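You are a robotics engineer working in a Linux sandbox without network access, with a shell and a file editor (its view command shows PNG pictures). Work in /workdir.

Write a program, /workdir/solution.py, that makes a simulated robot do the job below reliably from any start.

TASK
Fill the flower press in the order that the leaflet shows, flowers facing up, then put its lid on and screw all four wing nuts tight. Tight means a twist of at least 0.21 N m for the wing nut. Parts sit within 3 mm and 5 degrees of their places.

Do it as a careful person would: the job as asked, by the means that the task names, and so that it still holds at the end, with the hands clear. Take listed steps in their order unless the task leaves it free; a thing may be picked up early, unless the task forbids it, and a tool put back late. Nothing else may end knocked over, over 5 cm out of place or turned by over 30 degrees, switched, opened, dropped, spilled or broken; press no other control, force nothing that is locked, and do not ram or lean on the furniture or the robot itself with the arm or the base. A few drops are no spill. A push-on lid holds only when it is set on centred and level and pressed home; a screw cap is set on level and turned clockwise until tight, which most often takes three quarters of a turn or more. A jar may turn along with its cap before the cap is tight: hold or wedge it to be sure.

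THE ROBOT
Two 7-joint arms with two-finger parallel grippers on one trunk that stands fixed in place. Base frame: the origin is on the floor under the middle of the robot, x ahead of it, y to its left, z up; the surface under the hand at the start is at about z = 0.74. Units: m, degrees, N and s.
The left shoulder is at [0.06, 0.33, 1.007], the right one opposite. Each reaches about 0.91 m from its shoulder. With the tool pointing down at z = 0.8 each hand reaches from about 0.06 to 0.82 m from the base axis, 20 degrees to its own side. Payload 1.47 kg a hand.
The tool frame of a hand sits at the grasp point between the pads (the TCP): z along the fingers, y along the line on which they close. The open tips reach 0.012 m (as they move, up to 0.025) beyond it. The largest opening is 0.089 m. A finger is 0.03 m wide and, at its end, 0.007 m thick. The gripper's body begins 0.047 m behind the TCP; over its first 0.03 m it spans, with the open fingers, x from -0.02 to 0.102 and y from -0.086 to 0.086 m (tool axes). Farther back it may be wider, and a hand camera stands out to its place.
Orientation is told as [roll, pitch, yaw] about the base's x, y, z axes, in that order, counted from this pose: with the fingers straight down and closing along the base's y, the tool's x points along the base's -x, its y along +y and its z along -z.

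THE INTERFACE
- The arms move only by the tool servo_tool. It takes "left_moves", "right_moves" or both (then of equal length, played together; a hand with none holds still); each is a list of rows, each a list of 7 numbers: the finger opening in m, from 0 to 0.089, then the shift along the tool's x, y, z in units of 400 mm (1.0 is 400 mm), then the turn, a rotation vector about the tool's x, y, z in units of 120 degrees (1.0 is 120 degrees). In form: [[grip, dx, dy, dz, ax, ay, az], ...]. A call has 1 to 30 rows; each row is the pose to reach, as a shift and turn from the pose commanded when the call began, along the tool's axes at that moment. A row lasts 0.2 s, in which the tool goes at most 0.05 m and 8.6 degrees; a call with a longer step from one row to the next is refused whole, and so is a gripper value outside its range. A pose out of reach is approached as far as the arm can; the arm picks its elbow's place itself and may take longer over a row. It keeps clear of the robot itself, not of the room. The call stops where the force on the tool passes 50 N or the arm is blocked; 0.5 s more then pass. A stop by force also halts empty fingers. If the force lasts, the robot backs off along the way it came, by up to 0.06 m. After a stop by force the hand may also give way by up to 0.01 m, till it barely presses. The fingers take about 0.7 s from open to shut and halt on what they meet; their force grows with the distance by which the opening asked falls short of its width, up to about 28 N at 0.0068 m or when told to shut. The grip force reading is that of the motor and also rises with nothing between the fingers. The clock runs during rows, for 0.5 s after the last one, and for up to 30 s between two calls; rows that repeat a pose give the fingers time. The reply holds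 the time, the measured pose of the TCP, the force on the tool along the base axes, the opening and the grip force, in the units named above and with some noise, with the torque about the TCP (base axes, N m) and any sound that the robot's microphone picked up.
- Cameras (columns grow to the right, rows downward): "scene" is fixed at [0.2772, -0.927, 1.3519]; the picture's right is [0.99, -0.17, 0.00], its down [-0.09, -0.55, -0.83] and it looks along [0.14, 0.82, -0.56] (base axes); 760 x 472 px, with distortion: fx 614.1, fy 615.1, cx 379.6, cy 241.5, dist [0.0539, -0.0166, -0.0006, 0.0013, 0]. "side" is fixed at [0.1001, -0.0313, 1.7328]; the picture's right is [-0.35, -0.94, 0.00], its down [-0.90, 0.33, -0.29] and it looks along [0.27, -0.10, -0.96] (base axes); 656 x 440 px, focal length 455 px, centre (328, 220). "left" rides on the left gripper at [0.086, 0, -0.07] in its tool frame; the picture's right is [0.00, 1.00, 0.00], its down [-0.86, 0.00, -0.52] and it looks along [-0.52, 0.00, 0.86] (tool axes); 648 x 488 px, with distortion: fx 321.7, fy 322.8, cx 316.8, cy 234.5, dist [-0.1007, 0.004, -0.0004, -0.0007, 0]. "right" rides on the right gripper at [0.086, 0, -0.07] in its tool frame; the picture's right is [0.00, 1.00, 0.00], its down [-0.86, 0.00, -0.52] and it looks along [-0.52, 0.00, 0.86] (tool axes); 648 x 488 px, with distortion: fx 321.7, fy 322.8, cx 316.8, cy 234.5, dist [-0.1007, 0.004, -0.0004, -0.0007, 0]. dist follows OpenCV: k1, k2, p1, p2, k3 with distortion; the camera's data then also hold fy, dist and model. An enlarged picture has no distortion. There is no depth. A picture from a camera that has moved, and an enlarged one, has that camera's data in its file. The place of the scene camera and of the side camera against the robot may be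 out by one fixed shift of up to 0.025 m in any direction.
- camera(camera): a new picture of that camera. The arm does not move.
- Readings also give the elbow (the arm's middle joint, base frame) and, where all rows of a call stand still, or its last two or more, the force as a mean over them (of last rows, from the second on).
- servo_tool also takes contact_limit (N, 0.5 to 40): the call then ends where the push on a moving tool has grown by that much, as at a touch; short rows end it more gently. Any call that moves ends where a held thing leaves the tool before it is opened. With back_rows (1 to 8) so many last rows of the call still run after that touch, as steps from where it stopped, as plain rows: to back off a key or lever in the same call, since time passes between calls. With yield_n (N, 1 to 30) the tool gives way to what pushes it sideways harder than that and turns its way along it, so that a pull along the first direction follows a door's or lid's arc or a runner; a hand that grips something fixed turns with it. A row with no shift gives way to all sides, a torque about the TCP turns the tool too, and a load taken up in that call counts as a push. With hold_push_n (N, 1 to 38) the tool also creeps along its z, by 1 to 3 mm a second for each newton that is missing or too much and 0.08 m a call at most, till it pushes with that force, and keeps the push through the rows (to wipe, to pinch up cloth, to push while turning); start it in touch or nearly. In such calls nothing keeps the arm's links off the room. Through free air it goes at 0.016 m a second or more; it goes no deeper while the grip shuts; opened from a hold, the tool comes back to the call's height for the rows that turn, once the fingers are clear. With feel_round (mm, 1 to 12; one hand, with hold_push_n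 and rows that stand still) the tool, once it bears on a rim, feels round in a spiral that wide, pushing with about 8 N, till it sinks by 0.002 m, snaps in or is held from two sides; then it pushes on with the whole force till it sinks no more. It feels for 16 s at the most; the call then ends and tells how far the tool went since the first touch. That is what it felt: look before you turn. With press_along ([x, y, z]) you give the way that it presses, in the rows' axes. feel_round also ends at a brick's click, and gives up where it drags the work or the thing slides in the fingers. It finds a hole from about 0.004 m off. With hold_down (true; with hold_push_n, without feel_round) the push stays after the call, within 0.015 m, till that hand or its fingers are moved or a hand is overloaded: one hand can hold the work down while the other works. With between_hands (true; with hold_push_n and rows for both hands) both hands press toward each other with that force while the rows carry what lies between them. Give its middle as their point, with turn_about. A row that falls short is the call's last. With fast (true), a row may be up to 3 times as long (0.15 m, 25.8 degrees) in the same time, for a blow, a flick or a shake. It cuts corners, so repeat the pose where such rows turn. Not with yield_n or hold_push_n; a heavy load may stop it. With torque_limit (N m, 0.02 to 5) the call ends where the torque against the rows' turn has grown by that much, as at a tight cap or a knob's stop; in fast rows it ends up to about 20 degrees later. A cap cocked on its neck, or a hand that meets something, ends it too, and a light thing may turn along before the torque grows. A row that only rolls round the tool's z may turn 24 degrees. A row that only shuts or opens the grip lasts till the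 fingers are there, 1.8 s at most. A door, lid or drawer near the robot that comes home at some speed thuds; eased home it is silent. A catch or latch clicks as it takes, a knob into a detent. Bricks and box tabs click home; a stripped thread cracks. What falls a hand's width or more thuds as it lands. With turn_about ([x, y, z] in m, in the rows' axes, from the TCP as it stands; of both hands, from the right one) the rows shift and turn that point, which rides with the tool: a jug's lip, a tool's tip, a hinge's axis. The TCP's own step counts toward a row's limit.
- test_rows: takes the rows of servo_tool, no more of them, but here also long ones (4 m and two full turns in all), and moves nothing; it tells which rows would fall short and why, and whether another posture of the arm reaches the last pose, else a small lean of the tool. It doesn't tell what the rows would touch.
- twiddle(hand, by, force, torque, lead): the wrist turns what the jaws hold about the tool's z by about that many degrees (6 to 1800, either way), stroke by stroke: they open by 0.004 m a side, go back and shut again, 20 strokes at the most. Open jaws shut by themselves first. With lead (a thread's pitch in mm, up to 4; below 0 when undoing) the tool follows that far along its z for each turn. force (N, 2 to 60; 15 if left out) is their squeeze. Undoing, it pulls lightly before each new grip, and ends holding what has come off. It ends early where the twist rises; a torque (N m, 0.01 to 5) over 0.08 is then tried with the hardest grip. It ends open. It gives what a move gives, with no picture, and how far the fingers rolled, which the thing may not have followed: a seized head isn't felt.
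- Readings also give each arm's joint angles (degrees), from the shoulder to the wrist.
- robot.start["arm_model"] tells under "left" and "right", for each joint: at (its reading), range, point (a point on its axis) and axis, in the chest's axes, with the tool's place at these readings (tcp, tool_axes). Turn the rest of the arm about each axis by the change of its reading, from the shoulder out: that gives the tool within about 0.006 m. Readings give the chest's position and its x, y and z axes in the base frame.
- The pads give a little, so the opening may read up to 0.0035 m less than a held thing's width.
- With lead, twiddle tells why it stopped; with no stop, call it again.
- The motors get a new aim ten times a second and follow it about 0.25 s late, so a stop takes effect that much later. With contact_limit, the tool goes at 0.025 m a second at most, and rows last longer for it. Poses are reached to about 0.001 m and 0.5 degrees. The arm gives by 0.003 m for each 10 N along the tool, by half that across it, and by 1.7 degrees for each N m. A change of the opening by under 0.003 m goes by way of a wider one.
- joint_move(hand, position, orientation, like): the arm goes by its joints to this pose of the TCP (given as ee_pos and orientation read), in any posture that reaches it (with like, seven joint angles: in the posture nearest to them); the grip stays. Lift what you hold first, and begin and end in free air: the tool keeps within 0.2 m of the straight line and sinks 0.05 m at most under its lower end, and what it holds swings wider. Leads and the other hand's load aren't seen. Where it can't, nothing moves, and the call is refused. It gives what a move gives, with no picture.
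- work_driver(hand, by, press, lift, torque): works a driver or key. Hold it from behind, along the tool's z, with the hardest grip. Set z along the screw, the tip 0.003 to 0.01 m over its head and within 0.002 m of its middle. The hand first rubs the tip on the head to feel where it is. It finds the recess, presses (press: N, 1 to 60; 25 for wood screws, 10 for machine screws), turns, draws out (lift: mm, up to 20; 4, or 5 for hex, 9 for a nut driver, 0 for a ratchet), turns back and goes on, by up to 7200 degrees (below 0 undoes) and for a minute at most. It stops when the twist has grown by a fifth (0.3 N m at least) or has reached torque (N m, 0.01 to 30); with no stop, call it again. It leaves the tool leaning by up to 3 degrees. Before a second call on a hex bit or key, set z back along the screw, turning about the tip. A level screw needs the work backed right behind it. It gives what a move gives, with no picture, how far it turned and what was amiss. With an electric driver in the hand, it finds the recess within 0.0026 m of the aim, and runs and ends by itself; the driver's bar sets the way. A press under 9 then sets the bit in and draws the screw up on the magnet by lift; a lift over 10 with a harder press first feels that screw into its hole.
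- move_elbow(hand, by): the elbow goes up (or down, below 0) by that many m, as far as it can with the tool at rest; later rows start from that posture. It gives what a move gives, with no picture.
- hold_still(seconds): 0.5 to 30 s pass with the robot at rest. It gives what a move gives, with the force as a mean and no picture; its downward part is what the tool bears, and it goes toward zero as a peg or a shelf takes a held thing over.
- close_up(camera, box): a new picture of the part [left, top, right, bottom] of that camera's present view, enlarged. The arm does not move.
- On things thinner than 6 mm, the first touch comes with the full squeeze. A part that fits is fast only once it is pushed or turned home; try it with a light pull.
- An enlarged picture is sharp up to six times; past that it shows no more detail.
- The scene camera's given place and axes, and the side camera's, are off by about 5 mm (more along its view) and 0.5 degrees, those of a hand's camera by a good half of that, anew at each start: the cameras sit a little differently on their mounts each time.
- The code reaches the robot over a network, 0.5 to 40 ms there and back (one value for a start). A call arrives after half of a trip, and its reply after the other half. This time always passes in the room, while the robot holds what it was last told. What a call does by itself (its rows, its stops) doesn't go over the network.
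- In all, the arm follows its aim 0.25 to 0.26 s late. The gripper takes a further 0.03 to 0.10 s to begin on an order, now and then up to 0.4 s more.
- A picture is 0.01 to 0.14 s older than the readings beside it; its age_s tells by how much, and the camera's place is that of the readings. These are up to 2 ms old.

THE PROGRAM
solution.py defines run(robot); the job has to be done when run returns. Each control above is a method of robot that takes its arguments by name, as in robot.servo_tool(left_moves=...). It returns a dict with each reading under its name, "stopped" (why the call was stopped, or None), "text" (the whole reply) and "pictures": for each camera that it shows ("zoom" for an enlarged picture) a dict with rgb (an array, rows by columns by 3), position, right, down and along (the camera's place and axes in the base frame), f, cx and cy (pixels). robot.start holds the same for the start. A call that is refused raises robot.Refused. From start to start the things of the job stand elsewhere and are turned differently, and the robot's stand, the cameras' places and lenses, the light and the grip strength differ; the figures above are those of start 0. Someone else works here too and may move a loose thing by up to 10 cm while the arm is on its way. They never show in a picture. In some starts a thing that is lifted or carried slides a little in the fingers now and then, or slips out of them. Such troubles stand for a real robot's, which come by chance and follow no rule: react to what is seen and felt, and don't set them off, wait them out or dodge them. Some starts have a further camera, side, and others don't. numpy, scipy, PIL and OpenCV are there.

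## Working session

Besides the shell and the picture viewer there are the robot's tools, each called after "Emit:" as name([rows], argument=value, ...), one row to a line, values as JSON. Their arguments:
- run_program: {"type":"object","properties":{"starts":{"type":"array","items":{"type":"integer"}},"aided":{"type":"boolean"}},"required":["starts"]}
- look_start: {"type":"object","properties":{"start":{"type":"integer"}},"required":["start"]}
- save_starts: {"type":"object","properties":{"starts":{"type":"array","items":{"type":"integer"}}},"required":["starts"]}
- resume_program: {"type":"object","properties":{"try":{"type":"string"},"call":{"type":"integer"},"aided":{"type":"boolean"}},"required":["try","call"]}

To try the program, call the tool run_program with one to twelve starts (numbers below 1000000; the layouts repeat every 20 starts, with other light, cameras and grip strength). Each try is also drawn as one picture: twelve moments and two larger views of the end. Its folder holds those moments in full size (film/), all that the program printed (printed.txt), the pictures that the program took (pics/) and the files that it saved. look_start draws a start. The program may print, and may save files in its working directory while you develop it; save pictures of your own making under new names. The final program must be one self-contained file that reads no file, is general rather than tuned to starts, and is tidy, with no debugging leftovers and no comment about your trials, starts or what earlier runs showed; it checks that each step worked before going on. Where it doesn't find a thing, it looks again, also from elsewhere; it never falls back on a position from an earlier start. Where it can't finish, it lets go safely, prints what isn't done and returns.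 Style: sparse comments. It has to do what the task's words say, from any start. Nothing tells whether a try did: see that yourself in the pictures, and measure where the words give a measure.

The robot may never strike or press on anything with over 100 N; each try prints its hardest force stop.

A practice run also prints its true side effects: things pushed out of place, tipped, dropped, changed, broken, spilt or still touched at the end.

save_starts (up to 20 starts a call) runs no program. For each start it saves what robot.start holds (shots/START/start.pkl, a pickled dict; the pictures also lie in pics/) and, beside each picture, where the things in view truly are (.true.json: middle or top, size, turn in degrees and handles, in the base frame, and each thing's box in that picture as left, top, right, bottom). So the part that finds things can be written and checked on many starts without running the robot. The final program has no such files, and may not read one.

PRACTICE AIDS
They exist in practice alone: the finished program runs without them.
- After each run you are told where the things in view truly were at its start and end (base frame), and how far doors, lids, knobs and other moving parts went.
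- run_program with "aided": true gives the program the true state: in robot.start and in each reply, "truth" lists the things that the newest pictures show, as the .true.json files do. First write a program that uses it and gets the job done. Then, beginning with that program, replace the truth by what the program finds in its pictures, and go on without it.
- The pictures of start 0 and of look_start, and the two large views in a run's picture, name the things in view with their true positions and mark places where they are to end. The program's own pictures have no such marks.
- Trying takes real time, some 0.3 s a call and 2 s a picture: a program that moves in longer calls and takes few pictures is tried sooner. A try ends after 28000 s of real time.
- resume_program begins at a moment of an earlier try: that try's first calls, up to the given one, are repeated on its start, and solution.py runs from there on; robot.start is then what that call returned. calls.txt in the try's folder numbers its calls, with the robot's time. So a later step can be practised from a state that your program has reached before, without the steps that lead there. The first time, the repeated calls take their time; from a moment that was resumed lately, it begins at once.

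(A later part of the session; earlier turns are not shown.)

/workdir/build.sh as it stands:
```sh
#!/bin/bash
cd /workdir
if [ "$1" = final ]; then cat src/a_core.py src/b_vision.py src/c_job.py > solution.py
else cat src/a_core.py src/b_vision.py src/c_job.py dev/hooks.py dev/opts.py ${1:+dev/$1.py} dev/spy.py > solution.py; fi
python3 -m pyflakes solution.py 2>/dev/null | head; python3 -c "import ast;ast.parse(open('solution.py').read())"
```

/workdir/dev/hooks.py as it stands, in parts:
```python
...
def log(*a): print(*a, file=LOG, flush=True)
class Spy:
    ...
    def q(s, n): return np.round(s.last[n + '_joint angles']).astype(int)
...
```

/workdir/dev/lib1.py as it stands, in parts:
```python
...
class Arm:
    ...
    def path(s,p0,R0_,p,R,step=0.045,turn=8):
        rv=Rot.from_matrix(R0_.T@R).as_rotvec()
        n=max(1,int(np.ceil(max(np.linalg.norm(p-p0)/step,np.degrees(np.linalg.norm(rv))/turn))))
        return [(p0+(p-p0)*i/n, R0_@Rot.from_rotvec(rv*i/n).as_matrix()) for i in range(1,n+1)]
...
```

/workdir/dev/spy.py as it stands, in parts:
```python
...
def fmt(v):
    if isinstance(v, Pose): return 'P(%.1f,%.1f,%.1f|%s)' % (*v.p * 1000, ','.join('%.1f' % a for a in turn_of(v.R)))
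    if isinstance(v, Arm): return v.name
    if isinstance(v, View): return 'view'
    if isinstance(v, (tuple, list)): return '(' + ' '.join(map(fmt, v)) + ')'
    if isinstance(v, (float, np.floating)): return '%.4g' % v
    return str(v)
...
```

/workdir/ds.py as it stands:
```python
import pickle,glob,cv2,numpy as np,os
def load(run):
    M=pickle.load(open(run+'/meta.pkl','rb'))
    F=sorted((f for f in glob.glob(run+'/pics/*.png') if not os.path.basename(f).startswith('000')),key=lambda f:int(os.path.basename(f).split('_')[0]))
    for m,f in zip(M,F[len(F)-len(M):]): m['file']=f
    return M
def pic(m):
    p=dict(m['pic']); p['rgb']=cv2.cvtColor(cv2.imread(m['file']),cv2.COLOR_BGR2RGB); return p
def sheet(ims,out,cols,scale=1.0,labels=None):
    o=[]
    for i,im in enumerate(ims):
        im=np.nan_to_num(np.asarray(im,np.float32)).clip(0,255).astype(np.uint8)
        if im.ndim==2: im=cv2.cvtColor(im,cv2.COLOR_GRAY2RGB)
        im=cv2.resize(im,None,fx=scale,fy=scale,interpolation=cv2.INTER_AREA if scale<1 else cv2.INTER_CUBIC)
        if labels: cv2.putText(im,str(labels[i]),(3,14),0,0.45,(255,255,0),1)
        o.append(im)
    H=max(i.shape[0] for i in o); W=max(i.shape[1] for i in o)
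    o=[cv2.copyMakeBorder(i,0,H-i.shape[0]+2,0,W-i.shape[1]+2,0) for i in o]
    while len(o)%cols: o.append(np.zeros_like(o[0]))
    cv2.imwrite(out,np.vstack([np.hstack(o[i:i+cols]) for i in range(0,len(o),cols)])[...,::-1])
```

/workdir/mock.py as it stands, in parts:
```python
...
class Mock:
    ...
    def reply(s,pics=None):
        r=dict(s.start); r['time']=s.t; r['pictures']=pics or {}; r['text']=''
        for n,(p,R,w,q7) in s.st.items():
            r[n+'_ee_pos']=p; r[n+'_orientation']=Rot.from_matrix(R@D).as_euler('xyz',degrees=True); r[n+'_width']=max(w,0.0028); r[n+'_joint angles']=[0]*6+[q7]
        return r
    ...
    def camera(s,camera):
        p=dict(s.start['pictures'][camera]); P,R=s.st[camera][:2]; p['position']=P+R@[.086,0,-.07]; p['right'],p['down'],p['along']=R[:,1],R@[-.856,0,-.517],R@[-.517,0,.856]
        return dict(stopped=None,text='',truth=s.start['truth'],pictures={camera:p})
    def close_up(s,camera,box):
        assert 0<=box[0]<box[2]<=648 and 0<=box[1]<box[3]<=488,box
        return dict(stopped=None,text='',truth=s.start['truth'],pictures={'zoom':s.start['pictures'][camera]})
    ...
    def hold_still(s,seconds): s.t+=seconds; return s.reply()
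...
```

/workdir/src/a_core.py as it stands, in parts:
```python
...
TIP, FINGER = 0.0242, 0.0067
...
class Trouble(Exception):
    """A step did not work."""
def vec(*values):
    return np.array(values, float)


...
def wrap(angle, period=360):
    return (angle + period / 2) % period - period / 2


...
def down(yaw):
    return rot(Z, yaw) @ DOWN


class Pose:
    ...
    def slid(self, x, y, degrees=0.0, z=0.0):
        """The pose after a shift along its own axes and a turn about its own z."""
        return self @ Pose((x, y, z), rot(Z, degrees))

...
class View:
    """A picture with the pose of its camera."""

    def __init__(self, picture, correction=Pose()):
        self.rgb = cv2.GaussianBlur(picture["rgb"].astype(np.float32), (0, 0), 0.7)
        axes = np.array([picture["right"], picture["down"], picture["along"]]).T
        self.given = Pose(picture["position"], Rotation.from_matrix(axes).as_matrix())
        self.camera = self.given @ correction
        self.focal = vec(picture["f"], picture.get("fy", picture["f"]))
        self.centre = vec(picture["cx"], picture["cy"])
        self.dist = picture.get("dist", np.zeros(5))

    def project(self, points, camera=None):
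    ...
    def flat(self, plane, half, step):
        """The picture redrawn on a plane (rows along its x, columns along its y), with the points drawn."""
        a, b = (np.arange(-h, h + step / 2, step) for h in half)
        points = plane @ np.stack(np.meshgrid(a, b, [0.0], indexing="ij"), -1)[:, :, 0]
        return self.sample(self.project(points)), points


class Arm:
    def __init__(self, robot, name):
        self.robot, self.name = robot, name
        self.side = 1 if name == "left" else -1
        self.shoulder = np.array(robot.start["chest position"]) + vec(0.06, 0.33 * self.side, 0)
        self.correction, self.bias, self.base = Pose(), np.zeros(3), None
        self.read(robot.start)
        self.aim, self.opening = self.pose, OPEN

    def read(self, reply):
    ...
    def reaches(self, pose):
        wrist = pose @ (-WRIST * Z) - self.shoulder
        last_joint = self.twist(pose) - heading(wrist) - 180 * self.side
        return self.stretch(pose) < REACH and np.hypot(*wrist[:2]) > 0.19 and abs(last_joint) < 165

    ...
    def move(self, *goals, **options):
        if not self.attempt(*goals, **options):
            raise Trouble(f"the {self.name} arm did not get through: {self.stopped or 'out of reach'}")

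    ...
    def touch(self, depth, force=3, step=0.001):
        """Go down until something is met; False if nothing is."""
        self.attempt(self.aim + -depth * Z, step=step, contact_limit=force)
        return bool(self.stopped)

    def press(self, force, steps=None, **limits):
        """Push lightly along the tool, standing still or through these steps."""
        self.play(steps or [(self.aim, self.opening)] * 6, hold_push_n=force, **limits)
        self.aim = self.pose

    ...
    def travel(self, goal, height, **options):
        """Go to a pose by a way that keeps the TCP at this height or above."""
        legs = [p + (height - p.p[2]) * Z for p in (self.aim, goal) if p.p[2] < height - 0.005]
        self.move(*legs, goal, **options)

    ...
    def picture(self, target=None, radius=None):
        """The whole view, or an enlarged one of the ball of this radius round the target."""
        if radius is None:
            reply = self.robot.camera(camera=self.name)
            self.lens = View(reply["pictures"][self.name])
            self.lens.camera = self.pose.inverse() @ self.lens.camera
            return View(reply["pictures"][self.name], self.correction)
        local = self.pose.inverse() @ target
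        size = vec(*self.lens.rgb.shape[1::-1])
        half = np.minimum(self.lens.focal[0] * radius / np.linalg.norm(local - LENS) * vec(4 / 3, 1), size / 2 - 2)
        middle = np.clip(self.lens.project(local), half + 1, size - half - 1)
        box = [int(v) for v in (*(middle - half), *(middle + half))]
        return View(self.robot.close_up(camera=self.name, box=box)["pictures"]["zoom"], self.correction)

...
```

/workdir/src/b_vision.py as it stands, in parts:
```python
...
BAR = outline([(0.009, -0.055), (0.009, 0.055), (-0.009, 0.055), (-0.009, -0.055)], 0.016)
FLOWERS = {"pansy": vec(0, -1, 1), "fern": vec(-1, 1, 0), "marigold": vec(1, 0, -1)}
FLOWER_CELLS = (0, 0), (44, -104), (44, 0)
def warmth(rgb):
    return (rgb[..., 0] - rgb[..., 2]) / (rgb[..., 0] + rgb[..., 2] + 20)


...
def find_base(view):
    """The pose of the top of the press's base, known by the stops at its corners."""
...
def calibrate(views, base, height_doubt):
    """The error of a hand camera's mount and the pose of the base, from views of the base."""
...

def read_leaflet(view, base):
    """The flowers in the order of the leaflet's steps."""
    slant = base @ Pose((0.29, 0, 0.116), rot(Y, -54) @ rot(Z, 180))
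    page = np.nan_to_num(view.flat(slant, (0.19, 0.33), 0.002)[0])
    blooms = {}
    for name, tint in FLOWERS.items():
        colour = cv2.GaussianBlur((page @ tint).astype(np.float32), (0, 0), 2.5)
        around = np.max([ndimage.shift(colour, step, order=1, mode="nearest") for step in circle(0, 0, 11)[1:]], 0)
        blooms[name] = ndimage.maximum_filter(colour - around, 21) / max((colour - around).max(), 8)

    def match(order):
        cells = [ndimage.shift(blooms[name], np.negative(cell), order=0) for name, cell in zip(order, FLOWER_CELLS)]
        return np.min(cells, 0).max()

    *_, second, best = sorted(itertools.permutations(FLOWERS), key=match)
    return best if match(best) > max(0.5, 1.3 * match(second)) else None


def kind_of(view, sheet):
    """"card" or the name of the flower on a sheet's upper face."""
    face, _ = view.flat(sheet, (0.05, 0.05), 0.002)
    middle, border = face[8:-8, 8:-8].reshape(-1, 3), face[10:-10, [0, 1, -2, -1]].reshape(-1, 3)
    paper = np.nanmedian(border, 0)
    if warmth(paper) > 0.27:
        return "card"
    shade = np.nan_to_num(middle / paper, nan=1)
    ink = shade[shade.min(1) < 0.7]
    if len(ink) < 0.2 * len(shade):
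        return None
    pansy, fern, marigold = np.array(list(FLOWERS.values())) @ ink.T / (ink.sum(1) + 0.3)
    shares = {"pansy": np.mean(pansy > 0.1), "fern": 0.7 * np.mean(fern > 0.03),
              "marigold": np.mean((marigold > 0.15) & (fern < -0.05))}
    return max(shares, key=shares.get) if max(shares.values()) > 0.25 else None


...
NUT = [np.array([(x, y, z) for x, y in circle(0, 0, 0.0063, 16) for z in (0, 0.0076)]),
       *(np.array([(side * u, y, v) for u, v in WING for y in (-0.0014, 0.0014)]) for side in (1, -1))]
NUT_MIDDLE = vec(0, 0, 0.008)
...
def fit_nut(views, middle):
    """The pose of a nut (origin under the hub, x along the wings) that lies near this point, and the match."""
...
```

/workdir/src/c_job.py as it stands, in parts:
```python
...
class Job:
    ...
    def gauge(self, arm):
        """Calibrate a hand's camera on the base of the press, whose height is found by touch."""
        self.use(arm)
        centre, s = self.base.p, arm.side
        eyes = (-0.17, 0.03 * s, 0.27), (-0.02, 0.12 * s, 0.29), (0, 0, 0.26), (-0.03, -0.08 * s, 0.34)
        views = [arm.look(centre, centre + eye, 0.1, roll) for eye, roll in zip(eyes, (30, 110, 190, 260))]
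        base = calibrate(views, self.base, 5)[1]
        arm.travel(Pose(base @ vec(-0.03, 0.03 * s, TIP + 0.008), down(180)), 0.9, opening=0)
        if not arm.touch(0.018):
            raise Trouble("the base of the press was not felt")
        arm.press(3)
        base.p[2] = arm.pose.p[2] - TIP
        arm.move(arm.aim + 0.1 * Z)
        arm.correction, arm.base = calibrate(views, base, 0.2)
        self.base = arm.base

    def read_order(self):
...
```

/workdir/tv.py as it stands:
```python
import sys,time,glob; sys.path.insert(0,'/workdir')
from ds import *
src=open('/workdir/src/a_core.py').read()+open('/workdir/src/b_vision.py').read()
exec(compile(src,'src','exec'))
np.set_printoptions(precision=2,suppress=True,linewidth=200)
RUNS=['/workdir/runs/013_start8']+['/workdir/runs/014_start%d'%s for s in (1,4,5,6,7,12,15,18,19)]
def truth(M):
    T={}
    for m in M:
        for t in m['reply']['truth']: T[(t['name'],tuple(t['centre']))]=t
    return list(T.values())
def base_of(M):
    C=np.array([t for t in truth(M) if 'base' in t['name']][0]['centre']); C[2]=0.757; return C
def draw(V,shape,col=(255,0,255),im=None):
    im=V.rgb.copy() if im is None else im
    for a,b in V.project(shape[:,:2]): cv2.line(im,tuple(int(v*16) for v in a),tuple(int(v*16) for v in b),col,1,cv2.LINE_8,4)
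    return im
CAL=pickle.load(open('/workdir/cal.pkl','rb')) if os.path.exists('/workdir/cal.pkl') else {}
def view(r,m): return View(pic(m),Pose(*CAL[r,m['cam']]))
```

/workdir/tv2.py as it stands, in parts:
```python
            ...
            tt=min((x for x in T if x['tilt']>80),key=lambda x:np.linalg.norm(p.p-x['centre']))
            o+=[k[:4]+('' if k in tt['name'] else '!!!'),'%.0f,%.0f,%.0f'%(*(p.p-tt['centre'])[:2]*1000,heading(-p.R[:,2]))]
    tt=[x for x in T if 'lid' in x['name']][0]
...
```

```bash
cd /workdir && cut -c1-200 runs/019_start37/log.txt; grep -h -B1 -A1 "stroke (" runs/018_start33/log.txt | grep -v "^--" | paste - - | cut -c1-130 | head -30
```

```text
TROUBLE in stroke the nut is not between the fingers q [-26 -19  -1 119   0  79 -57] [ 35  18 -18 122   9  41 134]
.2, 0.1, 150.2]
left_ft_force: [-0.4, 0.3, -0.2]
left_moment: [-0.03, 0.02, 0.0]
left_width: 0.0887
left_gripper_force: 0.1
left_joint angles: [-26.5, -18.6, -1.2, 119.4, -0.4, 78.9, -57.4]
left_elbow: [0.0221, 0.3118, 1.3029]
right_ee_pos: [0.5329, -0.1817, 0.8155]
right_orientation: [0.2, -0.3, 57.3]
right_ft_force: [1.6, 2.1, -0.3]
right_moment: [0.01, -0.1, 0.0]
right_width: 0.0126
right_gripper_force: 28.2
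right_joint angles: [34.7, 18.1, -17.8, 122.0, 8.8, 40.9, 133.7]
right_elbow: [0.186, -0.2638, 1.2682]
right joints allow a turn about the tool's z of: [70.0, -350.0]
chest position: [0.0001, 0.0001, 1.0068]
chest axes: [[1.0, 0.0, -0.0001], [0.0, 1.0, -0.0001], [0.0001, 0.0001, 1.0]] 0.0126 28.2
TROUBLE in stroke the nut is not between the fingers q [-26 -19  -1 119   0  79 -57] [ 37  18 -20 122   9  41 133]
 0.0126 27.8
TROUBLE in stroke the nut is not between the fingers q [-26 -19  -1 119   0  79 -57] [ 35  18 -18 122   9  41 134]
 0.0126 28.1
#6 t576 stroke (180 0.08) -> (179.7 False)
        at [ 533.  -181.9  816.9] F [0.4 1.4 2.2] Mz 0.02 q7 134.2
 0.003 25.1
#7 t581 stroke (180 0.08) -> (180.1 False)
        at [ 532.7 -181.7  816.2] F [-0.2  0.9  2.2] Mz 0.02 q7 133.8
 0.003 24.8
#8 t586 stroke (180 0.08) -> (179.8 False)
        at [ 533.8 -181.4  816.3] F [1.7 2.4 3.5] Mz 0.01 q7 134.0
 0.003 24.8
END t586 real 76 calls 8
 #256 t497 start_nut (P(0.1,0.0,33.0|0.0,180.0,0.0) [ 0.5275 -0.1384  0.7881]) -> None	 #257 t503 stroke (180 0.08) -> (179.7 Fals
        at [ 527.  -139.3  819. ] F [-2.5 -1.8  4.7] Mz 0.03 q7 138.3	 #258 t509 stroke (180 0.08) -> (179.6 False)
        at [ 527.6 -139.2  818. ] F [-2.3 -1.8  4.6] Mz 0.01 q7 137.6	 #259 t515 stroke (180 0.08) -> (180.1 False)
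        at [ 526.6 -138.5  817.3] F [-1.2  0.7  2.7] Mz 0.06 q7 137.3	 #260 t520 stroke (180 0.08) -> (179.9 False)
        at [ 527.1 -138.9  817. ] F [-3.7 -1.4  4.6] Mz 0.03 q7 136.8	 #261 t526 stroke (180 0.08) -> (180 False)
        at [ 527.6 -138.6  816.6] F [-1.6 -1.4  3.3] Mz 0.05 q7 136.7	 #262 t531 stroke (180 0.08) -> (179.8 False)
        at [ 528.4 -138.5  816. ] F [-2.3  0.1  4.4] Mz 0.07 q7 136.0	 #263 t537 stroke (180 0.08) -> (180.1 False)
        at [ 528.3 -138.5  815.8] F [-0.1  0.8  3.8] Mz 0.06 q7 136.1	 #264 t542 stroke (180 0.08) -> (179.7 False)
        at [ 527.5 -138.3  815.3] F [-2.6 -1.5  4.7] Mz 0.0 q7 135.7	 #286 t584 start_nut (P(-1.0,0.0,34.3|-180.0,-0.0,-0.5) [ 0.6
 #287 t590 stroke (180 0.08) -> (179.9 False)	        at [633.1 -32.6 818.9] F [-1.9 -1.   3.2] Mz 0.01 q7 128.7
 #288 t595 stroke (180 0.08) -> (180 False)	        at [633.3 -32.2 818.3] F [-1.1 -0.3  4. ] Mz 0.04 q7 128.8
 #289 t601 stroke (180 0.08) -> (180 False)	        at [633.4 -32.2 817.8] F [-1.5 -1.9  4. ] Mz 0.03 q7 129.0
 #290 t607 stroke (180 0.08) -> (180 False)	        at [634.1 -30.6 817.2] F [0.2 1.  3.5] Mz 0.01 q7 129.0
 #291 t612 stroke (180 0.08) -> (180 False)	        at [634.  -31.5 816.7] F [-0.4 -0.3  2.8] Mz 0.01 q7 129.0
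 #292 t618 stroke (180 0.08) -> (179.7 False)	        at [634.4 -31.1 817. ] F [-0.1  1.2  3.4] Mz -0.02 q7 128.6
 #293 t623 stroke (180 0.08) -> (180.2 False)	        at [634.1 -31.2 816.2] F [1.  0.9 3.3] Mz 0.01 q7 129.1
 #294 t628 stroke (180 0.08) -> (180 False)	        at [634.1 -31.3 815.4] F [0.6 1.  2.4] Mz 0.0 q7 129.1
```

```bash
cd /workdir && grep -n "TROUBLE\|REFUSED\|out of reach" runs/018_start3[137]/log.txt runs/018_start22/log.txt | cut -c1-260; for r in runs/01[78]_*; do grep -h "calibrate" $r/log.txt | sed -n '2p;4p' | sed 's/.*) P(//' | tr '\n' ' '; echo; done; grep -h "HELD lower_lid" -A4 runs/018_*/log.txt | cut -c1-120 | grep -v "^--" | head -22
```

```text
runs/018_start31/log.txt:95:TROUBLE in survey the left arm did not get through: out of reach q [-22 -19  -5 119  -2  80 -61] [-27 -18  -1 119   0  79 -58]
runs/018_start31/log.txt:96:TROUBLE in take_nut the left arm did not get through: out of reach q [-22 -19  -5 119  -2  80 -61] [-27 -18  -1 119   0  79 -58]
runs/018_start33/log.txt:86:TROUBLE in take_lid the left arm did not get through: out of reach q [-23 -19  -4 120  -1  78 -78] [-25 -18  -3 119  -1  80 -57]
runs/018_start33/log.txt:103:TROUBLE in nut_plan a nut lies where no hand can take it q [-27 -18  -1 119   0  79 -58] [-19  -6  30 144 -42  17 -10]
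runs/018_start33/log.txt:104:TROUBLE in take_nut a nut lies where no hand can take it q [-27 -18  -1 119   0  79 -58] [-19  -6  30 144 -42  17 -10]
runs/018_start33/log.txt:108:TROUBLE in nut_plan a nut lies where no hand can take it q [-27 -18  -1 119   0  79 -58] [-15  -7  29 145 -39  17 -14]
runs/018_start33/log.txt:109:TROUBLE in take_nut a nut lies where no hand can take it q [-27 -18  -1 119   0  79 -58] [-15  -7  29 145 -39  17 -14]
runs/018_start33/log.txt:175:TROUBLE in nut_plan a nut lies where no hand can take it q [-26 -18  -1 119   0  79 -58] [ 35 -15  -2 147 -19  32 -65]
runs/018_start33/log.txt:176:TROUBLE in take_nut a nut lies where no hand can take it q [-26 -18  -1 119   0  79 -58] [ 35 -15  -2 147 -19  32 -65]
runs/018_start33/log.txt:186:TROUBLE in take_nut the right arm did not get through: stopped in row 4 (right hand): the force on the tool changed by as much as was asked; the commanded pose now lies on the row's line, as far along as the tool got q [-27 -18  -1
runs/018_start33/log.txt:207:TROUBLE in stroke the nut is not between the fingers q [-25 -18  -3 119  -1  79 -57] [ 11  36   9  92  -7  52 145]
runs/018_start33/log.txt:208:TROUBLE in add_nut the nut is not between the fingers q [-25 -18  -3 119  -1  79 -57] [ 11  36   9  92  -7  52 145]
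runs/018_start37/log.txt:140:TROUBLE in stroke the nut is not between the fingers q [-24 -18  -3 119  -1  79 -57] [ 34  18 -18 122   9  41 134]
runs/018_start37/log.txt:141:TROUBLE in add_nut the nut is not between the fingers q [-24 -18  -3 119  -1  79 -57] [ 34  18 -18 122   9  41 134]
runs/018_start22/log.txt:93:TROUBLE in survey the right arm did not get through: out of reach q [-24 -18  -3 119  -1  79 -57] [ -5 -20 -19 120  -7  80 -72]
runs/018_start22/log.txt:94:TROUBLE in take_nut the right arm did not get through: out of reach q [-24 -18  -3 119  -1  79 -57] [ -5 -20 -19 120  -7  80 -72]
runs/018_start22/log.txt:151:TROUBLE in stroke the nut is not between the fingers q [-26 -18  -1 119   0  79 -58] [ 47  34 -25 101  18  50 129]
runs/018_start22/log.txt:152:TROUBLE in add_nut the nut is not between the fingers q [-26 -18  -1 119   0  79 -58] [ 47  34 -25 101  18  50 129]
479.1,-184.1,758.4|0.0,0.0,0.2)) 480.3,-184.0,757.5|0.0,0.0,0.3)) 
629.0,-84.7,758.2|0.0,0.0,-0.0)) 629.8,-85.0,757.4|0.0,0.0,0.1)) 
480.5,-135.2,757.9|0.0,0.0,0.1)) 479.5,-134.7,757.2|0.0,0.0,-0.1)) 
479.7,-184.4,757.2|0.0,0.0,0.4)) 480.5,-184.4,756.4|0.0,0.0,0.1)) 
529.8,-133.9,757.3|0.0,0.0,-0.1)) 530.2,-134.4,756.2|0.0,0.0,-0.1)) 
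630.2,-185.5,757.6|0.0,0.0,-0.1)) 
629.9,-134.4,757.3|0.0,0.0,-0.2)) 630.0,-134.8,756.7|0.0,0.0,0.3)) 
580.0,-85.5,757.1|0.0,0.0,0.0)) 579.6,-84.8,756.4|0.0,0.0,-0.0)) 
480.3,-234.9,757.1|0.0,0.0,-0.5)) 480.1,-235.4,756.3|0.0,0.0,0.1)) 
   HELD lower_lid yaw -0 tilt 0: lid 0,0,0 y-90 t0
     settle 5 [0.  0.5 0.3] [ 15  18   8 118  -4  44 115] F [ 0.9 -0.1 -2. ]
 #222 t413 lower_lid (right P(0.2,0.0,27.9|127.3,-127.3,-0.0) P(530.0,-134.4,781.3|0.0,0.0,0.2)) -> None
#224 t416 add_lid () -> None
 #226 t420 overhead (right) -> view
   HELD lower_lid yaw 0 tilt 0: lid -1,0,-1 y-90 t0
     settle 6 [ 0.3  0.2 -0.6] [ 15  32   2  96   9  50 101] F [ 0.2 -0.4 -0.5]
  #219 t424 stopped in row 12 (right hand): the force on the tool change 
 #219 t424 lower_lid (right P(1.6,0.0,30.2|123.1,-123.1,-8.6) P(630.1,-135.0,781.3|0.0,0.0,-0.2)) -> None
#221 t426 add_lid () -> None
   HELD lower_lid yaw -0 tilt 0: lid 0,0,0 y-90 t0
     settle 2 [-0.2 -0.6  0.1] [ 25  29   0 101   0  50 115] F [ 0.6  0.7 -1.3]
  #219 t428 stopped in row 12 (right hand): the force on the tool change 
 #219 t428 lower_lid (right P(0.3,0.0,26.9|-127.2,127.2,-0.1) P(580.3,-85.6,781.1|0.0,0.0,-0.1)) -> None
#221 t430 add_lid () -> None
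   HELD lower_lid yaw -1 tilt 0: lid -1,0,0 y-91 t0
     settle 2 [ 0.1 -0.4  0.2] [ -8   6  20 136  -3  38 105] F [ 0.5  0.2 -1.4]
 #215 t400 lower_lid (right P(0.7,0.0,27.6|127.2,-127.2,-0.2) P(480.6,-235.3,781.1|0.0,0.0,-0.6)) -> None
#217 t402 add_lid () -> None
 #219 t407 overhead (right) -> view
```

```bash
cd /workdir && sed -n '90,97p' runs/018_start22/log.txt | cut -c1-200; sed -n '92,95p' runs/018_start31/log.txt | cut -c1-200;  sed -n '84,86p;98,102p;106,107p;172,174p;178,186p' runs/018_start33/log.txt | cut -c1-200; sed -n '229,238p' runs/018_start22/calls.txt | tr '\n' ';'
```

```text
 #222 t413 lower_lid (right P(0.2,0.0,27.9|127.3,-127.3,-0.0) P(530.0,-134.4,781.3|0.0,0.0,0.2)) -> None
#224 t416 add_lid () -> None
 #226 t420 overhead (right) -> view
TROUBLE in survey the right arm did not get through: out of reach q [-24 -18  -3 119  -1  79 -57] [ -5 -20 -19 120  -7  80 -72]
TROUBLE in take_nut the right arm did not get through: out of reach q [-24 -18  -3 119  -1  79 -57] [ -5 -20 -19 120  -7  80 -72]
     fly left t433 [-27 -18  -1 119   0  79 -58] err 0.9
  #235 t435 survey (0.05) -> None
   spots [[417, 98], [355, -326], [655, -283]]
#221 t426 add_lid () -> None
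 #223 t430 overhead (right) -> view
     fly right t435 [-27 -18  -1 119   0  79 -58] err 0.9
TROUBLE in survey the left arm did not get through: out of reach q [-22 -19  -5 119  -2  80 -61] [-27 -18  -1 119   0  79 -58]
     fly right t389 [-25 -18  -3 119  -1  80 -57] err 0.2
  #201 t391 find_lid () -> P(600.9,83.2,756.4|0.0,0.0,-0.2)
TROUBLE in take_lid the left arm did not get through: out of reach q [-23 -19  -4 120  -1  78 -78] [-25 -18  -3 119  -1  80 -57]
  #233 t450 survey (0.05) -> None
   spots [[489, -107], [488, -107], [580, -280], [613, -247], [620, -271]]
   #237 t454 fit_nut () -> (P(611.2,-269.6,768.6|97.9,97.8,44.0) 0.6843)
  #237 t454 see_nut (right [ 0.62   -0.2714  0.7541]) -> P(611.2,-269.6,768.6|97.9,97.8,44.0)
   TRUTH nut 705,47,756 y-5 t0 | nut 486,-108,756 y-145 t0 | nut 579,-281,756 y151 t0 | nut 411,-267,748 y-118 t0
  #241 t463 see_nut (right [ 0.6125 -0.2467  0.7541]) -> P(611.3,-244.1,744.4|31.8,7.3,60.3)
   TRUTH nut 705,47,756 y-5 t0 | nut 486,-108,756 y-145 t0 | nut 579,-281,756 y151 t0 | nut 411,-267,748 y-118 t0
   #303 t642 fit_nut () -> (P(527.3,-113.3,795.8|-122.2,-109.6,17.2) 0.6789)
  #303 t642 see_nut (right [ 0.4886 -0.1074  0.7534]) -> P(527.3,-113.3,795.8|-122.2,-109.6,17.2)
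   TRUTH nut 705,47,756 y-5 t0 | nut 634,-31,790 y67 t0 | nut 528,-137,790 y63 t0 | nut 411,-267,748 y-118 t0
     fly left t656 [-27 -18  -1 119   0  79 -58] err 0.5
  #313 t658 survey (0.05) -> None
   spots [[469, -280]]
   #317 t663 fit_nut () -> (P(465.6,-286.8,745.1|16.1,27.5,84.3) 0.6919)
  #317 t663 see_nut (right [ 0.4692 -0.2802  0.7541]) -> P(465.6,-286.8,745.1|16.1,27.5,84.3)
   TRUTH nut 705,47,756 y-5 t0 | nut 634,-31,790 y67 t0 | nut 528,-137,790 y63 t0 | nut 411,-267,748 y-118 t0
  #317 t663 nut_plan (P(465.6,-286.8,745.1|16.1,27.5,84.3) False) -> (right P(475.9,-283.8,777.3|113.0,-121.5,-9.1) 0.018 P(489.5,-304.8,747.4|0.0,0.0,93.4))
  #319 t673 stopped in row 4 (right hand): the force on the tool changed 
TROUBLE in take_nut the right arm did not get through: stopped in row 4 (right hand): the force on the tool changed by as much as was asked; the commanded pose now lies on the row's line, as far along
229 427.3 s servo_tool;230 427.3 s camera;231 430.4 s servo_tool;232 431.8 s servo_tool;233 433.3 s joint_move;234 434.8 s servo_tool;235 434.8 s camera;236 437.2 s servo_tool;237 437.3 s close_up;238 439.6 s servo_tool;
```

```bash
cd /workdir && sed -n '224,229p' runs/018_start22/calls.txt | tr '\n' ';'; python3 - <<'E'
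from ds import *
ims=[]
for r,k in (('018_start33',2),('018_start22',2)):
    M=load('runs/'+r); ims+=[pic(m)['rgb'] for m in M if m['tag']=='survey'][:k]
sheet(ims,'v/a.png',2,0.8)
E
```

```text
224 415.5 s servo_tool;225 420.1 s servo_tool;226 420.1 s close_up;227 422.8 s servo_tool;228 424.8 s hold_still;229 427.3 s servo_tool;
```

View /workdir/v/a.png

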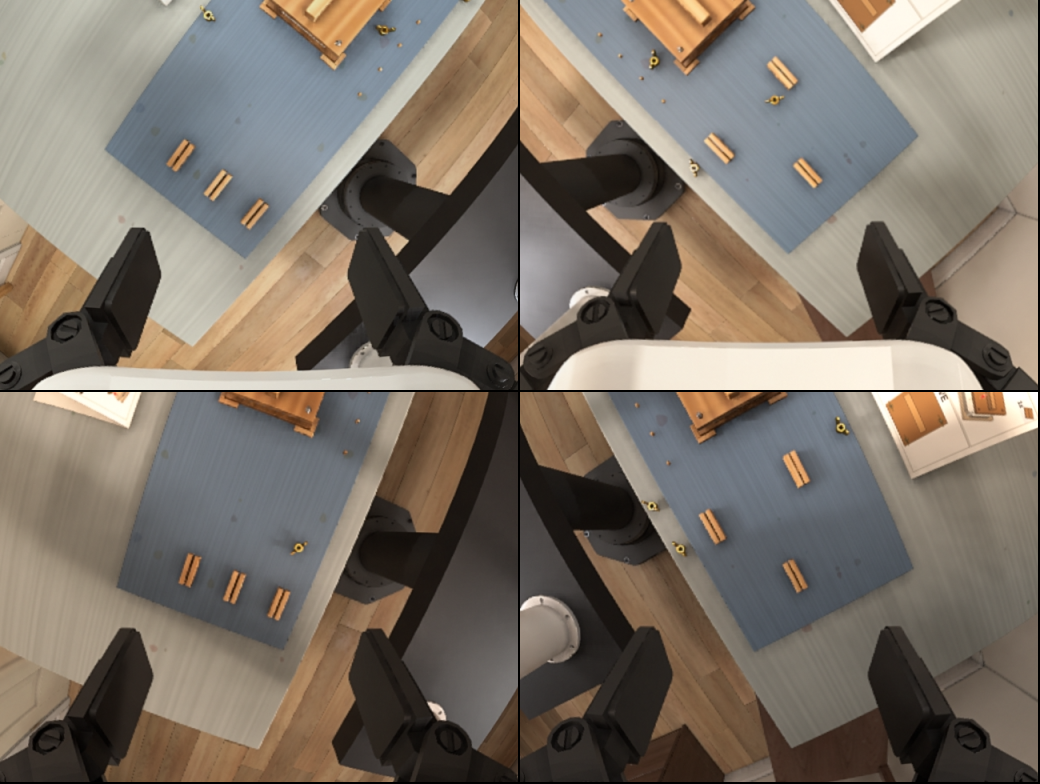

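```bash
cd /workdir && python3 - <<'E'
def sub(path, old, new):
    s=open(path).read(); assert s.count(old)==1,(path,old,s.count(old)); open(path,'w').write(s.replace(old,new))
A,B,C='src/a_core.py','src/b_vision.py','src/c_job.py'
sub(A,'''correction=Pose()):
        self.rgb = cv2.GaussianBlur(picture["rgb"].astype(np.float32), (0, 0), 0.7)''','''correction=Pose(), balance=1.0):
        self.rgb = cv2.GaussianBlur((picture["rgb"] * balance).astype(np.float32), (0, 0), 0.7)''')
sub(A,'self.correction, self.bias, self.base = Pose(), np.zeros(3), None','self.correction, self.balance, self.bias, self.base = Pose(), 1.0, np.zeros(3), None')
sub(A,'return View(reply["pictures"][self.name], self.correction)','return View(reply["pictures"][self.name], self.correction, self.balance)')
sub(A,'''        return View(self.robot.close_up(camera=self.name, box=box)["pictures"]["zoom"], self.correction)''','''        reply = self.robot.close_up(camera=self.name, box=box)
        return View(reply["pictures"]["zoom"], self.correction, self.balance)''')
sub(B,'''def read_leaflet(''','''def colour_balance(views, base):
    """The gains that give the wood of the base its usual colour."""
    wood = np.nanmedian([view.flat(base, (0.04, 0.04), 0.004)[0] for view in views], (0, 1, 2))
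    return WOOD * wood[1] / wood


def read_leaflet(''')
sub(B,'FLOWERS = {','WOOD = vec(1.47, 1, 0.62)\nFLOWERS = {')
sub(B,'if warmth(paper) > 0.27:','if warmth(paper) > 0.22:')
sub(C,'''        arm.travel(Pose(base @ vec(-0.03, 0.03 * s, TIP + 0.008), down(180)), 0.9, opening=0)
        if not arm.touch(0.018):
            raise Trouble("the base of the press was not felt")
        arm.press(3)
        base.p[2] = arm.pose.p[2] - TIP
        arm.move(arm.aim + 0.1 * Z)
        arm.correction, arm.base = calibrate(views, base, 0.2)
        self.base = arm.base
''','''        above = Pose(base @ vec(-0.03, 0.03 * s, TIP + 0.008), down(180))
        base.p[2] = centre[2]
        if arm.reaches(above + 0.05 * Z):
            arm.travel(above, 0.9, opening=0)
            if not arm.touch(0.018):
                raise Trouble("the base of the press was not felt")
            base.p[2] = arm.pose.p[2] - TIP
            arm.move(arm.aim + 0.1 * Z)
        arm.correction, arm.base = calibrate(views, base, 0.2)
        arm.balance, self.base = colour_balance(views, arm.base), arm.base
''')
E
cat > mkcal.py <<'E'
from tv import *
C2=pickle.load(open('cal2.pkl','rb')) if os.path.exists('cal2.pkl') else {}
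for r in RUNS+sorted(glob.glob('/workdir/runs/01[78]_*'))+['/workdir/runs/'+a for a in sys.argv[1:]]:
    if (r,'right') in C2: continue
    M=load(r)
    for cam in ('right','left'):
        V=[View(pic(m)) for m in M if m['tag'] in('gauge','cal') and m['cam']==cam][:4]
        try: C=base_of(M[:12])
        except Exception: C=find_base(View(pic([m for m in M if m['tag']=='find_press'][-1]))).p*(1,1,0)+(0,0,.757)
        mount,base=calibrate(V,Pose(C),0.2); C2[r,cam]=(mount.p,mount.R,colour_balance(V,base),base.p,base.R)
pickle.dump(C2,open('cal2.pkl','wb'))
E
cat >> tv.py <<'E'
C2=pickle.load(open('/workdir/cal2.pkl','rb')) if os.path.exists('/workdir/cal2.pkl') else {}
def view(r,m): c=C2[r,m['cam']]; return View(pic(m),Pose(*c[:2]),c[2])
def basep(r,cam='right'): return Pose(*C2[r,cam][3:])
E
python3 mkcal.py; cat > tn.py <<'E'
from tv import *
def brassy(rgb):
    r,g,b=np.moveaxis(rgb,-1,0)
    return (2.1*g-1.1*r-b)/(r+g+60)*(r>g)
out=[]
for r in sorted({k[0] for k in C2}):
    M=load(r); o=[]
    for m in [m for m in M if m['tag'] in ('over','survey')][:2]:
        v=view(r,m); b=basep(r,m['cam']); s=1 if m['cam']=='left' else -1
        im,pts=v.flat(b.slid(-0.03,0.2*s,z=-0.003),(0.2,0.26),0.001)
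        sc=cv2.GaussianBlur(np.clip(np.nan_to_num(brassy(im)).astype(np.float32)-0.06,0,0.15),(0,0),6)*1000
        pk=np.argwhere((sc==ndimage.maximum_filter(sc,25))&(sc>1.5))
        N=np.array([t['centre'] for t in truth(M[:M.index(m)+1]) if 'nut' in t['name']])
        L=sorted([(round(sc[i,j]),np.linalg.norm(N[:,:2]-pts[i,j,:2],axis=1).min()) for i,j in pk],reverse=True)
        o+=[m['cam'][0],' '.join('%d%s'%(a,'*' if d<0.012 else '') for a,d in L[:7]),'|']
    if o: print(r[-9:],*o)
E
python3 tn.py
```

```text
13_start8 l 3* | r 24* 4 |
14_start1 l 25 6* | r 9 9* 7 6 4 4 2 |
4_start12 l  | r 3 |
4_start15 l 4* 3 | r 15 13* 12* 8 6 4 4* |
4_start18 l 9 7 5* | r  |
4_start19 l  | r 10* 9* |
14_start4 l 24* 6 | r 16 15 15 13 8 3 3 |
14_start5 l  | r 5 3* 2 |
14_start6 l 33 23 18 15 14 9 8 | r 22* 6 3 3 2 2 |
14_start7 l 3* | r 28* 5 |
17_start8 l 7* | r 18* |
8_start22 l 18* | r 32* 21* 17* |
8_start31 l 17* |
8_start33 l 7* | r 15* |
8_start37 l 17* 13* | r 3* |
```

```bash
cd /workdir && cat > tn2.py <<'E'
from tv import *
out=[]
for r in sorted({k[0] for k in C2}):
    M=load(r); o=[]
    for m in [m for m in M if m['tag'] in ('over','survey')][:2]:
        v=view(r,m)
        for t in m['reply']['truth']:
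            if 'nut' in t['name']:
                im=v.flat(Pose(t['centre']),(0.022,0.022),0.001)[0]
                if not np.isnan(im).any(): out.append(im)
print(len(out)); sheet(out[:60],'v/a.png',12,2.0)
E
python3 tn2.py
```

```text
72
```

View /workdir/v/a.png

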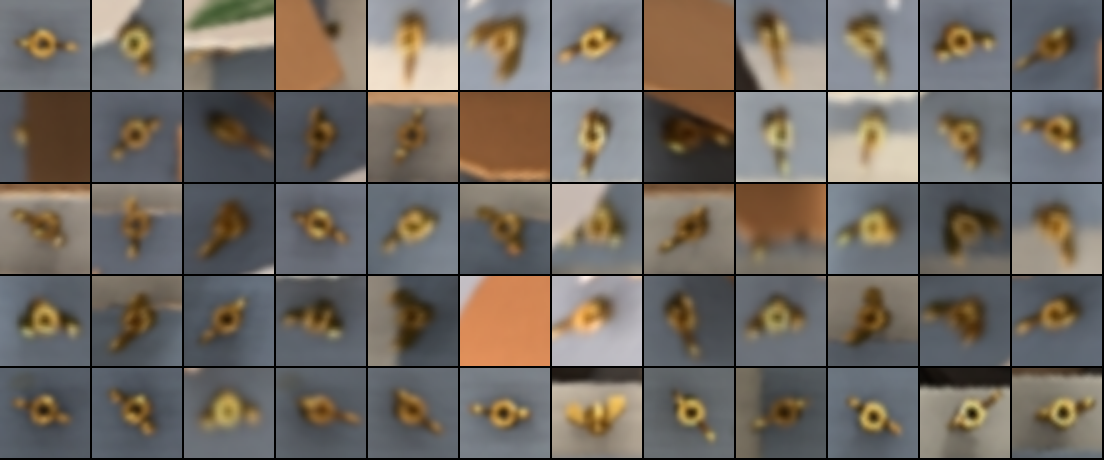

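```bash
cd /workdir && cat > tn.py <<'E'
from tv import *
def warm_spots(view, plane, half):
    image, points = view.flat(plane, half, 0.001)
    warm = np.clip((np.nan_to_num(warmth(image)) - 0.1) / 0.2, 0, 1).astype(np.float32)
    distance = np.hypot(*np.mgrid[-24:25, -24:25])
    core, ring = (mask / mask.sum() for mask in (distance < 7.5, (distance > 17) & (distance < 24)))
    score = cv2.filter2D(warm, -1, core - 1.5 * ring)
    peaks = (score == ndimage.maximum_filter(score, 25)) & (score > 0.15)
    return list(zip(score[peaks], points[peaks]))
for r in sorted({k[0] for k in C2}):
    M=load(r); o=[]
    for m in [m for m in M if m['tag'] in ('over','survey')][:2]:
        v=view(r,m); b=basep(r,m['cam']); s=1 if m['cam']=='left' else -1
        T=truth(M[:M.index(m)+1]); N=np.array([t['centre'] for t in T if 'nut' in t['name']])
        H=np.array([t['centre'] for t in T if t['tilt']>80 and 'nut' not in t['name']])
        L=warm_spots(v,b.slid(-0.03,0.2*s,z=-0.003),(0.19,0.26))
        L=[(a,p) for a,p in L if not (np.abs(H[:,:2]-p[:2])<(0.014,0.03)).all(1).any() and np.abs(p-b.p)[:2].max()>0.08]
        L=sorted([(round(100*a),np.linalg.norm(N[:,:2]-p[:2],axis=1).min()) for a,p in L],reverse=True)
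        o+=[m['cam'][0],' '.join('%d%s'%(a,'*' if d<0.012 else '') for a,d in L[:7]),'|']
    if o: print(r[-9:],*o)
E
python3 tn.py; cat tv4.py | head -20
```

```text
13_start8 l 91* 65 56 56 49 46 42 | r 88* 59 36 33 30 23 |
14_start1 l 90* 87* 45 39 39 38 34 | r 84* 79 56 54 19 16 16 |
4_start12 l 65 62 50 49 42 42 41 | r 92* 84* 67 67* 50 50 50 |
4_start15 l 73* 65 64 58 49 43 43 | r 93* 68* 64 61 55* 25 |
4_start18 l 93* 54 42 41 41 38 35 | r 96* 89* 76 69 67* 53 38 |
4_start19 l 47 43 42 42 40 39 37 | r 94* 92* 92* 74 68 67* 55 |
14_start4 l 94* 58* 48 47 42 41 40 | r 96* 93* 75 72 62 16 15 |
14_start5 l 72 71 57 50 41 40 39 | r 97* 92* 88* 46 32 20 |
14_start6 l 88* 59 50 48 48 41 40 | r 99* 96* 83* 68 65 51 35 |
14_start7 l 94* 91* 91* 85* 62 51 50 | r 96* 57 41 |
17_start8 l 96* 91* 38 35 34 33 | r 89* 88* 63 29 19 16 |
8_start22 l 88* 30 28 18 16 | r 86* 80* 63* 33 25 |
8_start31 l 91* 90* 57 57 19 |
8_start33 l 94* 63* 45 44 26 20 | r 97* 89* 47 44 44* 19 17 |
8_start37 l 90* 81* 56* 35 32 32 21 | r 87* 42 39 32 20 18 |
from tv import *
ims=[];lab=[]
for r in RUNS:
    M=load(r); C=base_of(M); b=Pose(C); T=truth(M); nuts=[t for t in T if 'nut' in t['name']]
    o=[r[-7:]]
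    for i,m in enumerate(M):
        if m['tag']!='nut': continue
        Vs=[view(r,m)]
        for k in M[i+1:]:
            if k['tag']!='nutside': break
            Vs.append(view(r,k))
        V=Vs[0]
        tt=min(nuts,key=lambda t:np.linalg.norm(V.project(np.array(t['centre']))-np.array(V.rgb.shape[1::-1])/2))
        c=np.array(tt['centre']); t0=time.time()
        p,s=fit_nut(Vs,c+vec(.002,-.001,0))
        o+=['|%d'%len(Vs),'%.1f,%.1f,%.1f'%tuple((p@NUT_MIDDLE-c)*1000),'y%.0f'%wrap(p.yaw-tt['yaw'],180),'t%.0f/%d'%(np.degrees(np.arccos(p.R[2,2])),tt['tilt']),'%.2f'%s,'%.1fs'%(time.time()-t0)]
        im=V.rgb.copy()
        for part in NUT: cv2.polylines(im,[cv2.convexHull(V.project(p@part).astype(np.int32))],True,(255,0,255),2)
        ims.append(im[110:380,180:470]); lab.append(r[-2:]+' %.2f'%s)
    print(*o)
```

```bash
cd /workdir && cat > tn3.py <<'E'
from tv import *
ims=[];lab=[]
for r in sorted({k[0] for k in C2}):
    M=load(r); o=[]; pairs=[]
    for i,m in enumerate(M):
        if m['tag']=='nut' and M[i+1:] and M[i+1]['tag']=='nutside': pairs.append((m,M[i+1]))
    S=[m for m in M if m['tag']=='see_nut']; pairs+=list(zip(S[::2],S[1::2]))
    for pr in pairs:
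        Vs=[view(r,m) for m in pr]; V=Vs[0]
        ray=V.camera.R@np.append((np.array(V.rgb.shape[1::-1])/2-V.centre)/V.focal,1); c=V.camera.p+ray*(0.754-V.camera.p[2])/ray[2]
        tt=min([t for t in truth(M[:M.index(pr[0])+1]) if 'nut' in t['name']],key=lambda t:np.linalg.norm(c-t['centre']))
        p,s=fit_nut(Vs,c); e=(p@NUT_MIDDLE-tt['centre'])*1000
        o+=['|','%.2f'%s]+(['FALSE'] if np.linalg.norm(e)>10 else ['%.0f,%.0f,%.0f'%tuple(e),'y%.0f'%wrap(p.yaw-tt['yaw'],180),'t%.0f/%d'%(np.degrees(np.arccos(p.R[2,2])),tt['tilt'])])
        if s<0.76:
          for V in Vs:
            im=V.rgb.copy()
            for part in NUT: cv2.polylines(im,[cv2.convexHull(V.project(p@part).astype(np.int32))],True,(255,0,255),2)
            ims.append(im[44:444,124:524]); lab.append(r[-2:]+' %.2f'%s)
    if o: print(r[-9:],*o,flush=True)
sheet(ims[:24],'v/a.png',8,0.33,lab)
E
time python3 tn3.py
```

```text
13_start8 | 0.94 0,0,1 y-1 t120/119
14_start6 | 0.83 1,-1,0 y-1 t10/11
14_start7 | 0.93 0,-1,-0 y-0 t88/90
17_start8 | 0.81 0,-0,1 y-0 t1/0
8_start22 | 0.76 -0,1,2 y0 t3/0 | 0.80 0,1,1 y1 t2/0
8_start31 | 0.78 0,1,1 y1 t3/0
8_start33 | 0.70 FALSE | 0.69 FALSE | 0.77 0,-0,2 y-1 t3/0 | 0.82 1,-0,1 y-1 t1/0 | 0.68 FALSE | 0.69 FALSE | 0.83 0,-1,1 y1 t3/0
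8_start37 | 0.83 0,-0,1 y0 t3/0 | 0.81 1,-0,1 y0 t3/0
real	1m0.918s
user	0m59.607s
sys	0m0.289s
```

View /workdir/v/a.png

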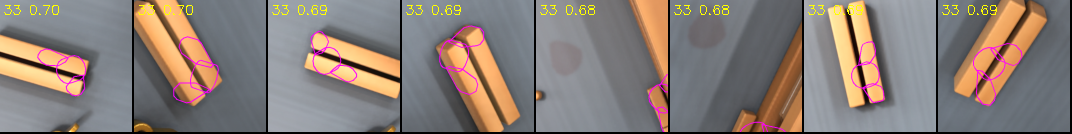

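```bash
cd /workdir && cat > dev/r1.py <<'E'
def MAIN(S):
    J=Job(S); A=J.right
    log(fmt(A.pose), S.q('right'), S.last['text'][:900])
    S.hold_still(seconds=3); A.read(S.last); log(fmt(A.pose), S.q('right'))
E
./build.sh r1; python3 - <<'E'
from ds import *
M=load('runs/018_start22'); m=[m for m in M if m['n']==226][0]['reply']
print(m['right_ee_pos'],m['right_orientation'],m['right_joint angles'])
E
```

```text
[0.4945, -0.1792, 0.9311] [-0.1, 20.1, -129.3] [13.3, -9.1, 2.3, 138.6, 20.6, 35.6, -50.3]
```

Emit:
resume_program(try="018_start22", call=227)

```text
start 22: the program ran to its end; ended at 432 s after 1 calls; force stops 0; side effects: none; picture: runs/020_start22/film.png
truly, at the start (base frame, m): corrugated card middle [0.41, 0.19, 0.808], turned -90.0 degrees; pansy blotter middle [0.564, -0.31, 0.808], turned -90.0 degrees; corrugated card middle [0.485, 0.19, 0.808], turned -90.0 degrees; fern blotter middle [0.489, -0.45, 0.808], turned -90.0 degrees; corrugated card middle [0.56, 0.19, 0.808], turned -90.0 degrees; marigold blotter middle [0.414, -0.325, 0.808], turned -90.0 degrees; flower press lid middle [0.55, 0.033, 0.76], turned -90.0 degrees; wing nut middle [0.414, 0.097, 0.756], turned 58.0 degrees; wing nut middle [0.346, -0.251, 0.748], turned 122.0 degrees; wing nut middle [0.352, -0.329, 0.748], turned -77.0 degrees; wing nut middle [0.652, -0.286, 0.756], turned -81.0 degrees; flower press base middle [0.53, -0.135, 0.768], turned -90.0 degrees; flower press drawing board middle [0.52, -0.135, 0.75], turned -90.0 degrees; flower press leaflet middle [0.822, -0.192, 0.873], turned -90.0 degrees
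truly, at the end (base frame, m): corrugated card middle [0.532, -0.135, 0.768], turned -90.0 degrees; pansy blotter middle [0.53, -0.137, 0.761], turned -93.0 degrees; corrugated card middle [0.531, -0.134, 0.763], turned -90.0 degrees; fern blotter middle [0.529, -0.134, 0.766], turned -90.0 degrees; corrugated card middle [0.53, -0.137, 0.758], turned -90.0 degrees; marigold blotter middle [0.529, -0.136, 0.77], turned -93.0 degrees; flower press lid middle [0.53, -0.135, 0.784], turned -89.0 degrees; wing nut middle [0.414, 0.097, 0.756], turned 58.0 degrees; wing nut middle [0.346, -0.251, 0.748], turned 122.0 degrees; wing nut middle [0.352, -0.329, 0.748], turned -77.0 degrees; wing nut middle [0.652, -0.286, 0.756], turned -81.0 degrees
```

```bash
cd /workdir && cut -c1-250 runs/020_start22/log.txt | grep -v "^left\|^chest"; grep -h "fly right" runs/018_start22/log.txt | head -3
```

```text
P(395.0,-509.0,1068.6|-162.4,-77.1,-0.5) [ -5 -21 -20 120  -6  80 -73] time: 428.4
right_ee_pos: [0.395, -0.509, 1.0686]
right_orientation: [-0.1, 0.4, -129.2]
right_ft_force: [0.1, 0.1, 0.8]
right_moment: [-0.03, 0.01, -0.01]
right_width: 0.0888
right_gripper_force: 0.1
right_joint angles: [-4.6, -20.7, -19.7, 119.6, -6.5, 80.0, -72.8]
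right_elbow: [0.0023, -0.342, 1.3]
right joints allow a turn about the tool's z of: [260.0, -160.0]
P(395.2,-508.9,1068.3|-162.5,-77.2,-0.3) [ -5 -21 -20 120  -7  80 -73]
END t432 real 2 calls 1
     fly right t5 [-27 -18  -1 119   0  79 -58] err 0.9
     fly right t57 [-27 -18  -1 119   0  79 -58] err 1.2
     fly right t135 [ -51   28   27   92   47   97 -123] err 1.1
```

```bash
cd /workdir; python3 - <<'E'
from ds import *
ims=[]
for r in ('018_start33','018_start22'):
    M=load('runs/'+r); ims+=[cv2.resize(pic(m)['rgb'][230:390,210:423],None,fx=2.2,fy=2.2,interpolation=cv2.INTER_CUBIC) for m in M if m['tag']=='peek_start_nut'][:1]
    ims+=[cv2.resize(pic(m)['rgb'],None,fx=.72,fy=.72) for m in M if m['tag']=='peek_lower_lid'][:1]
sheet(ims,'v/a.png',2,1)
E
```

```text
(no output)
```

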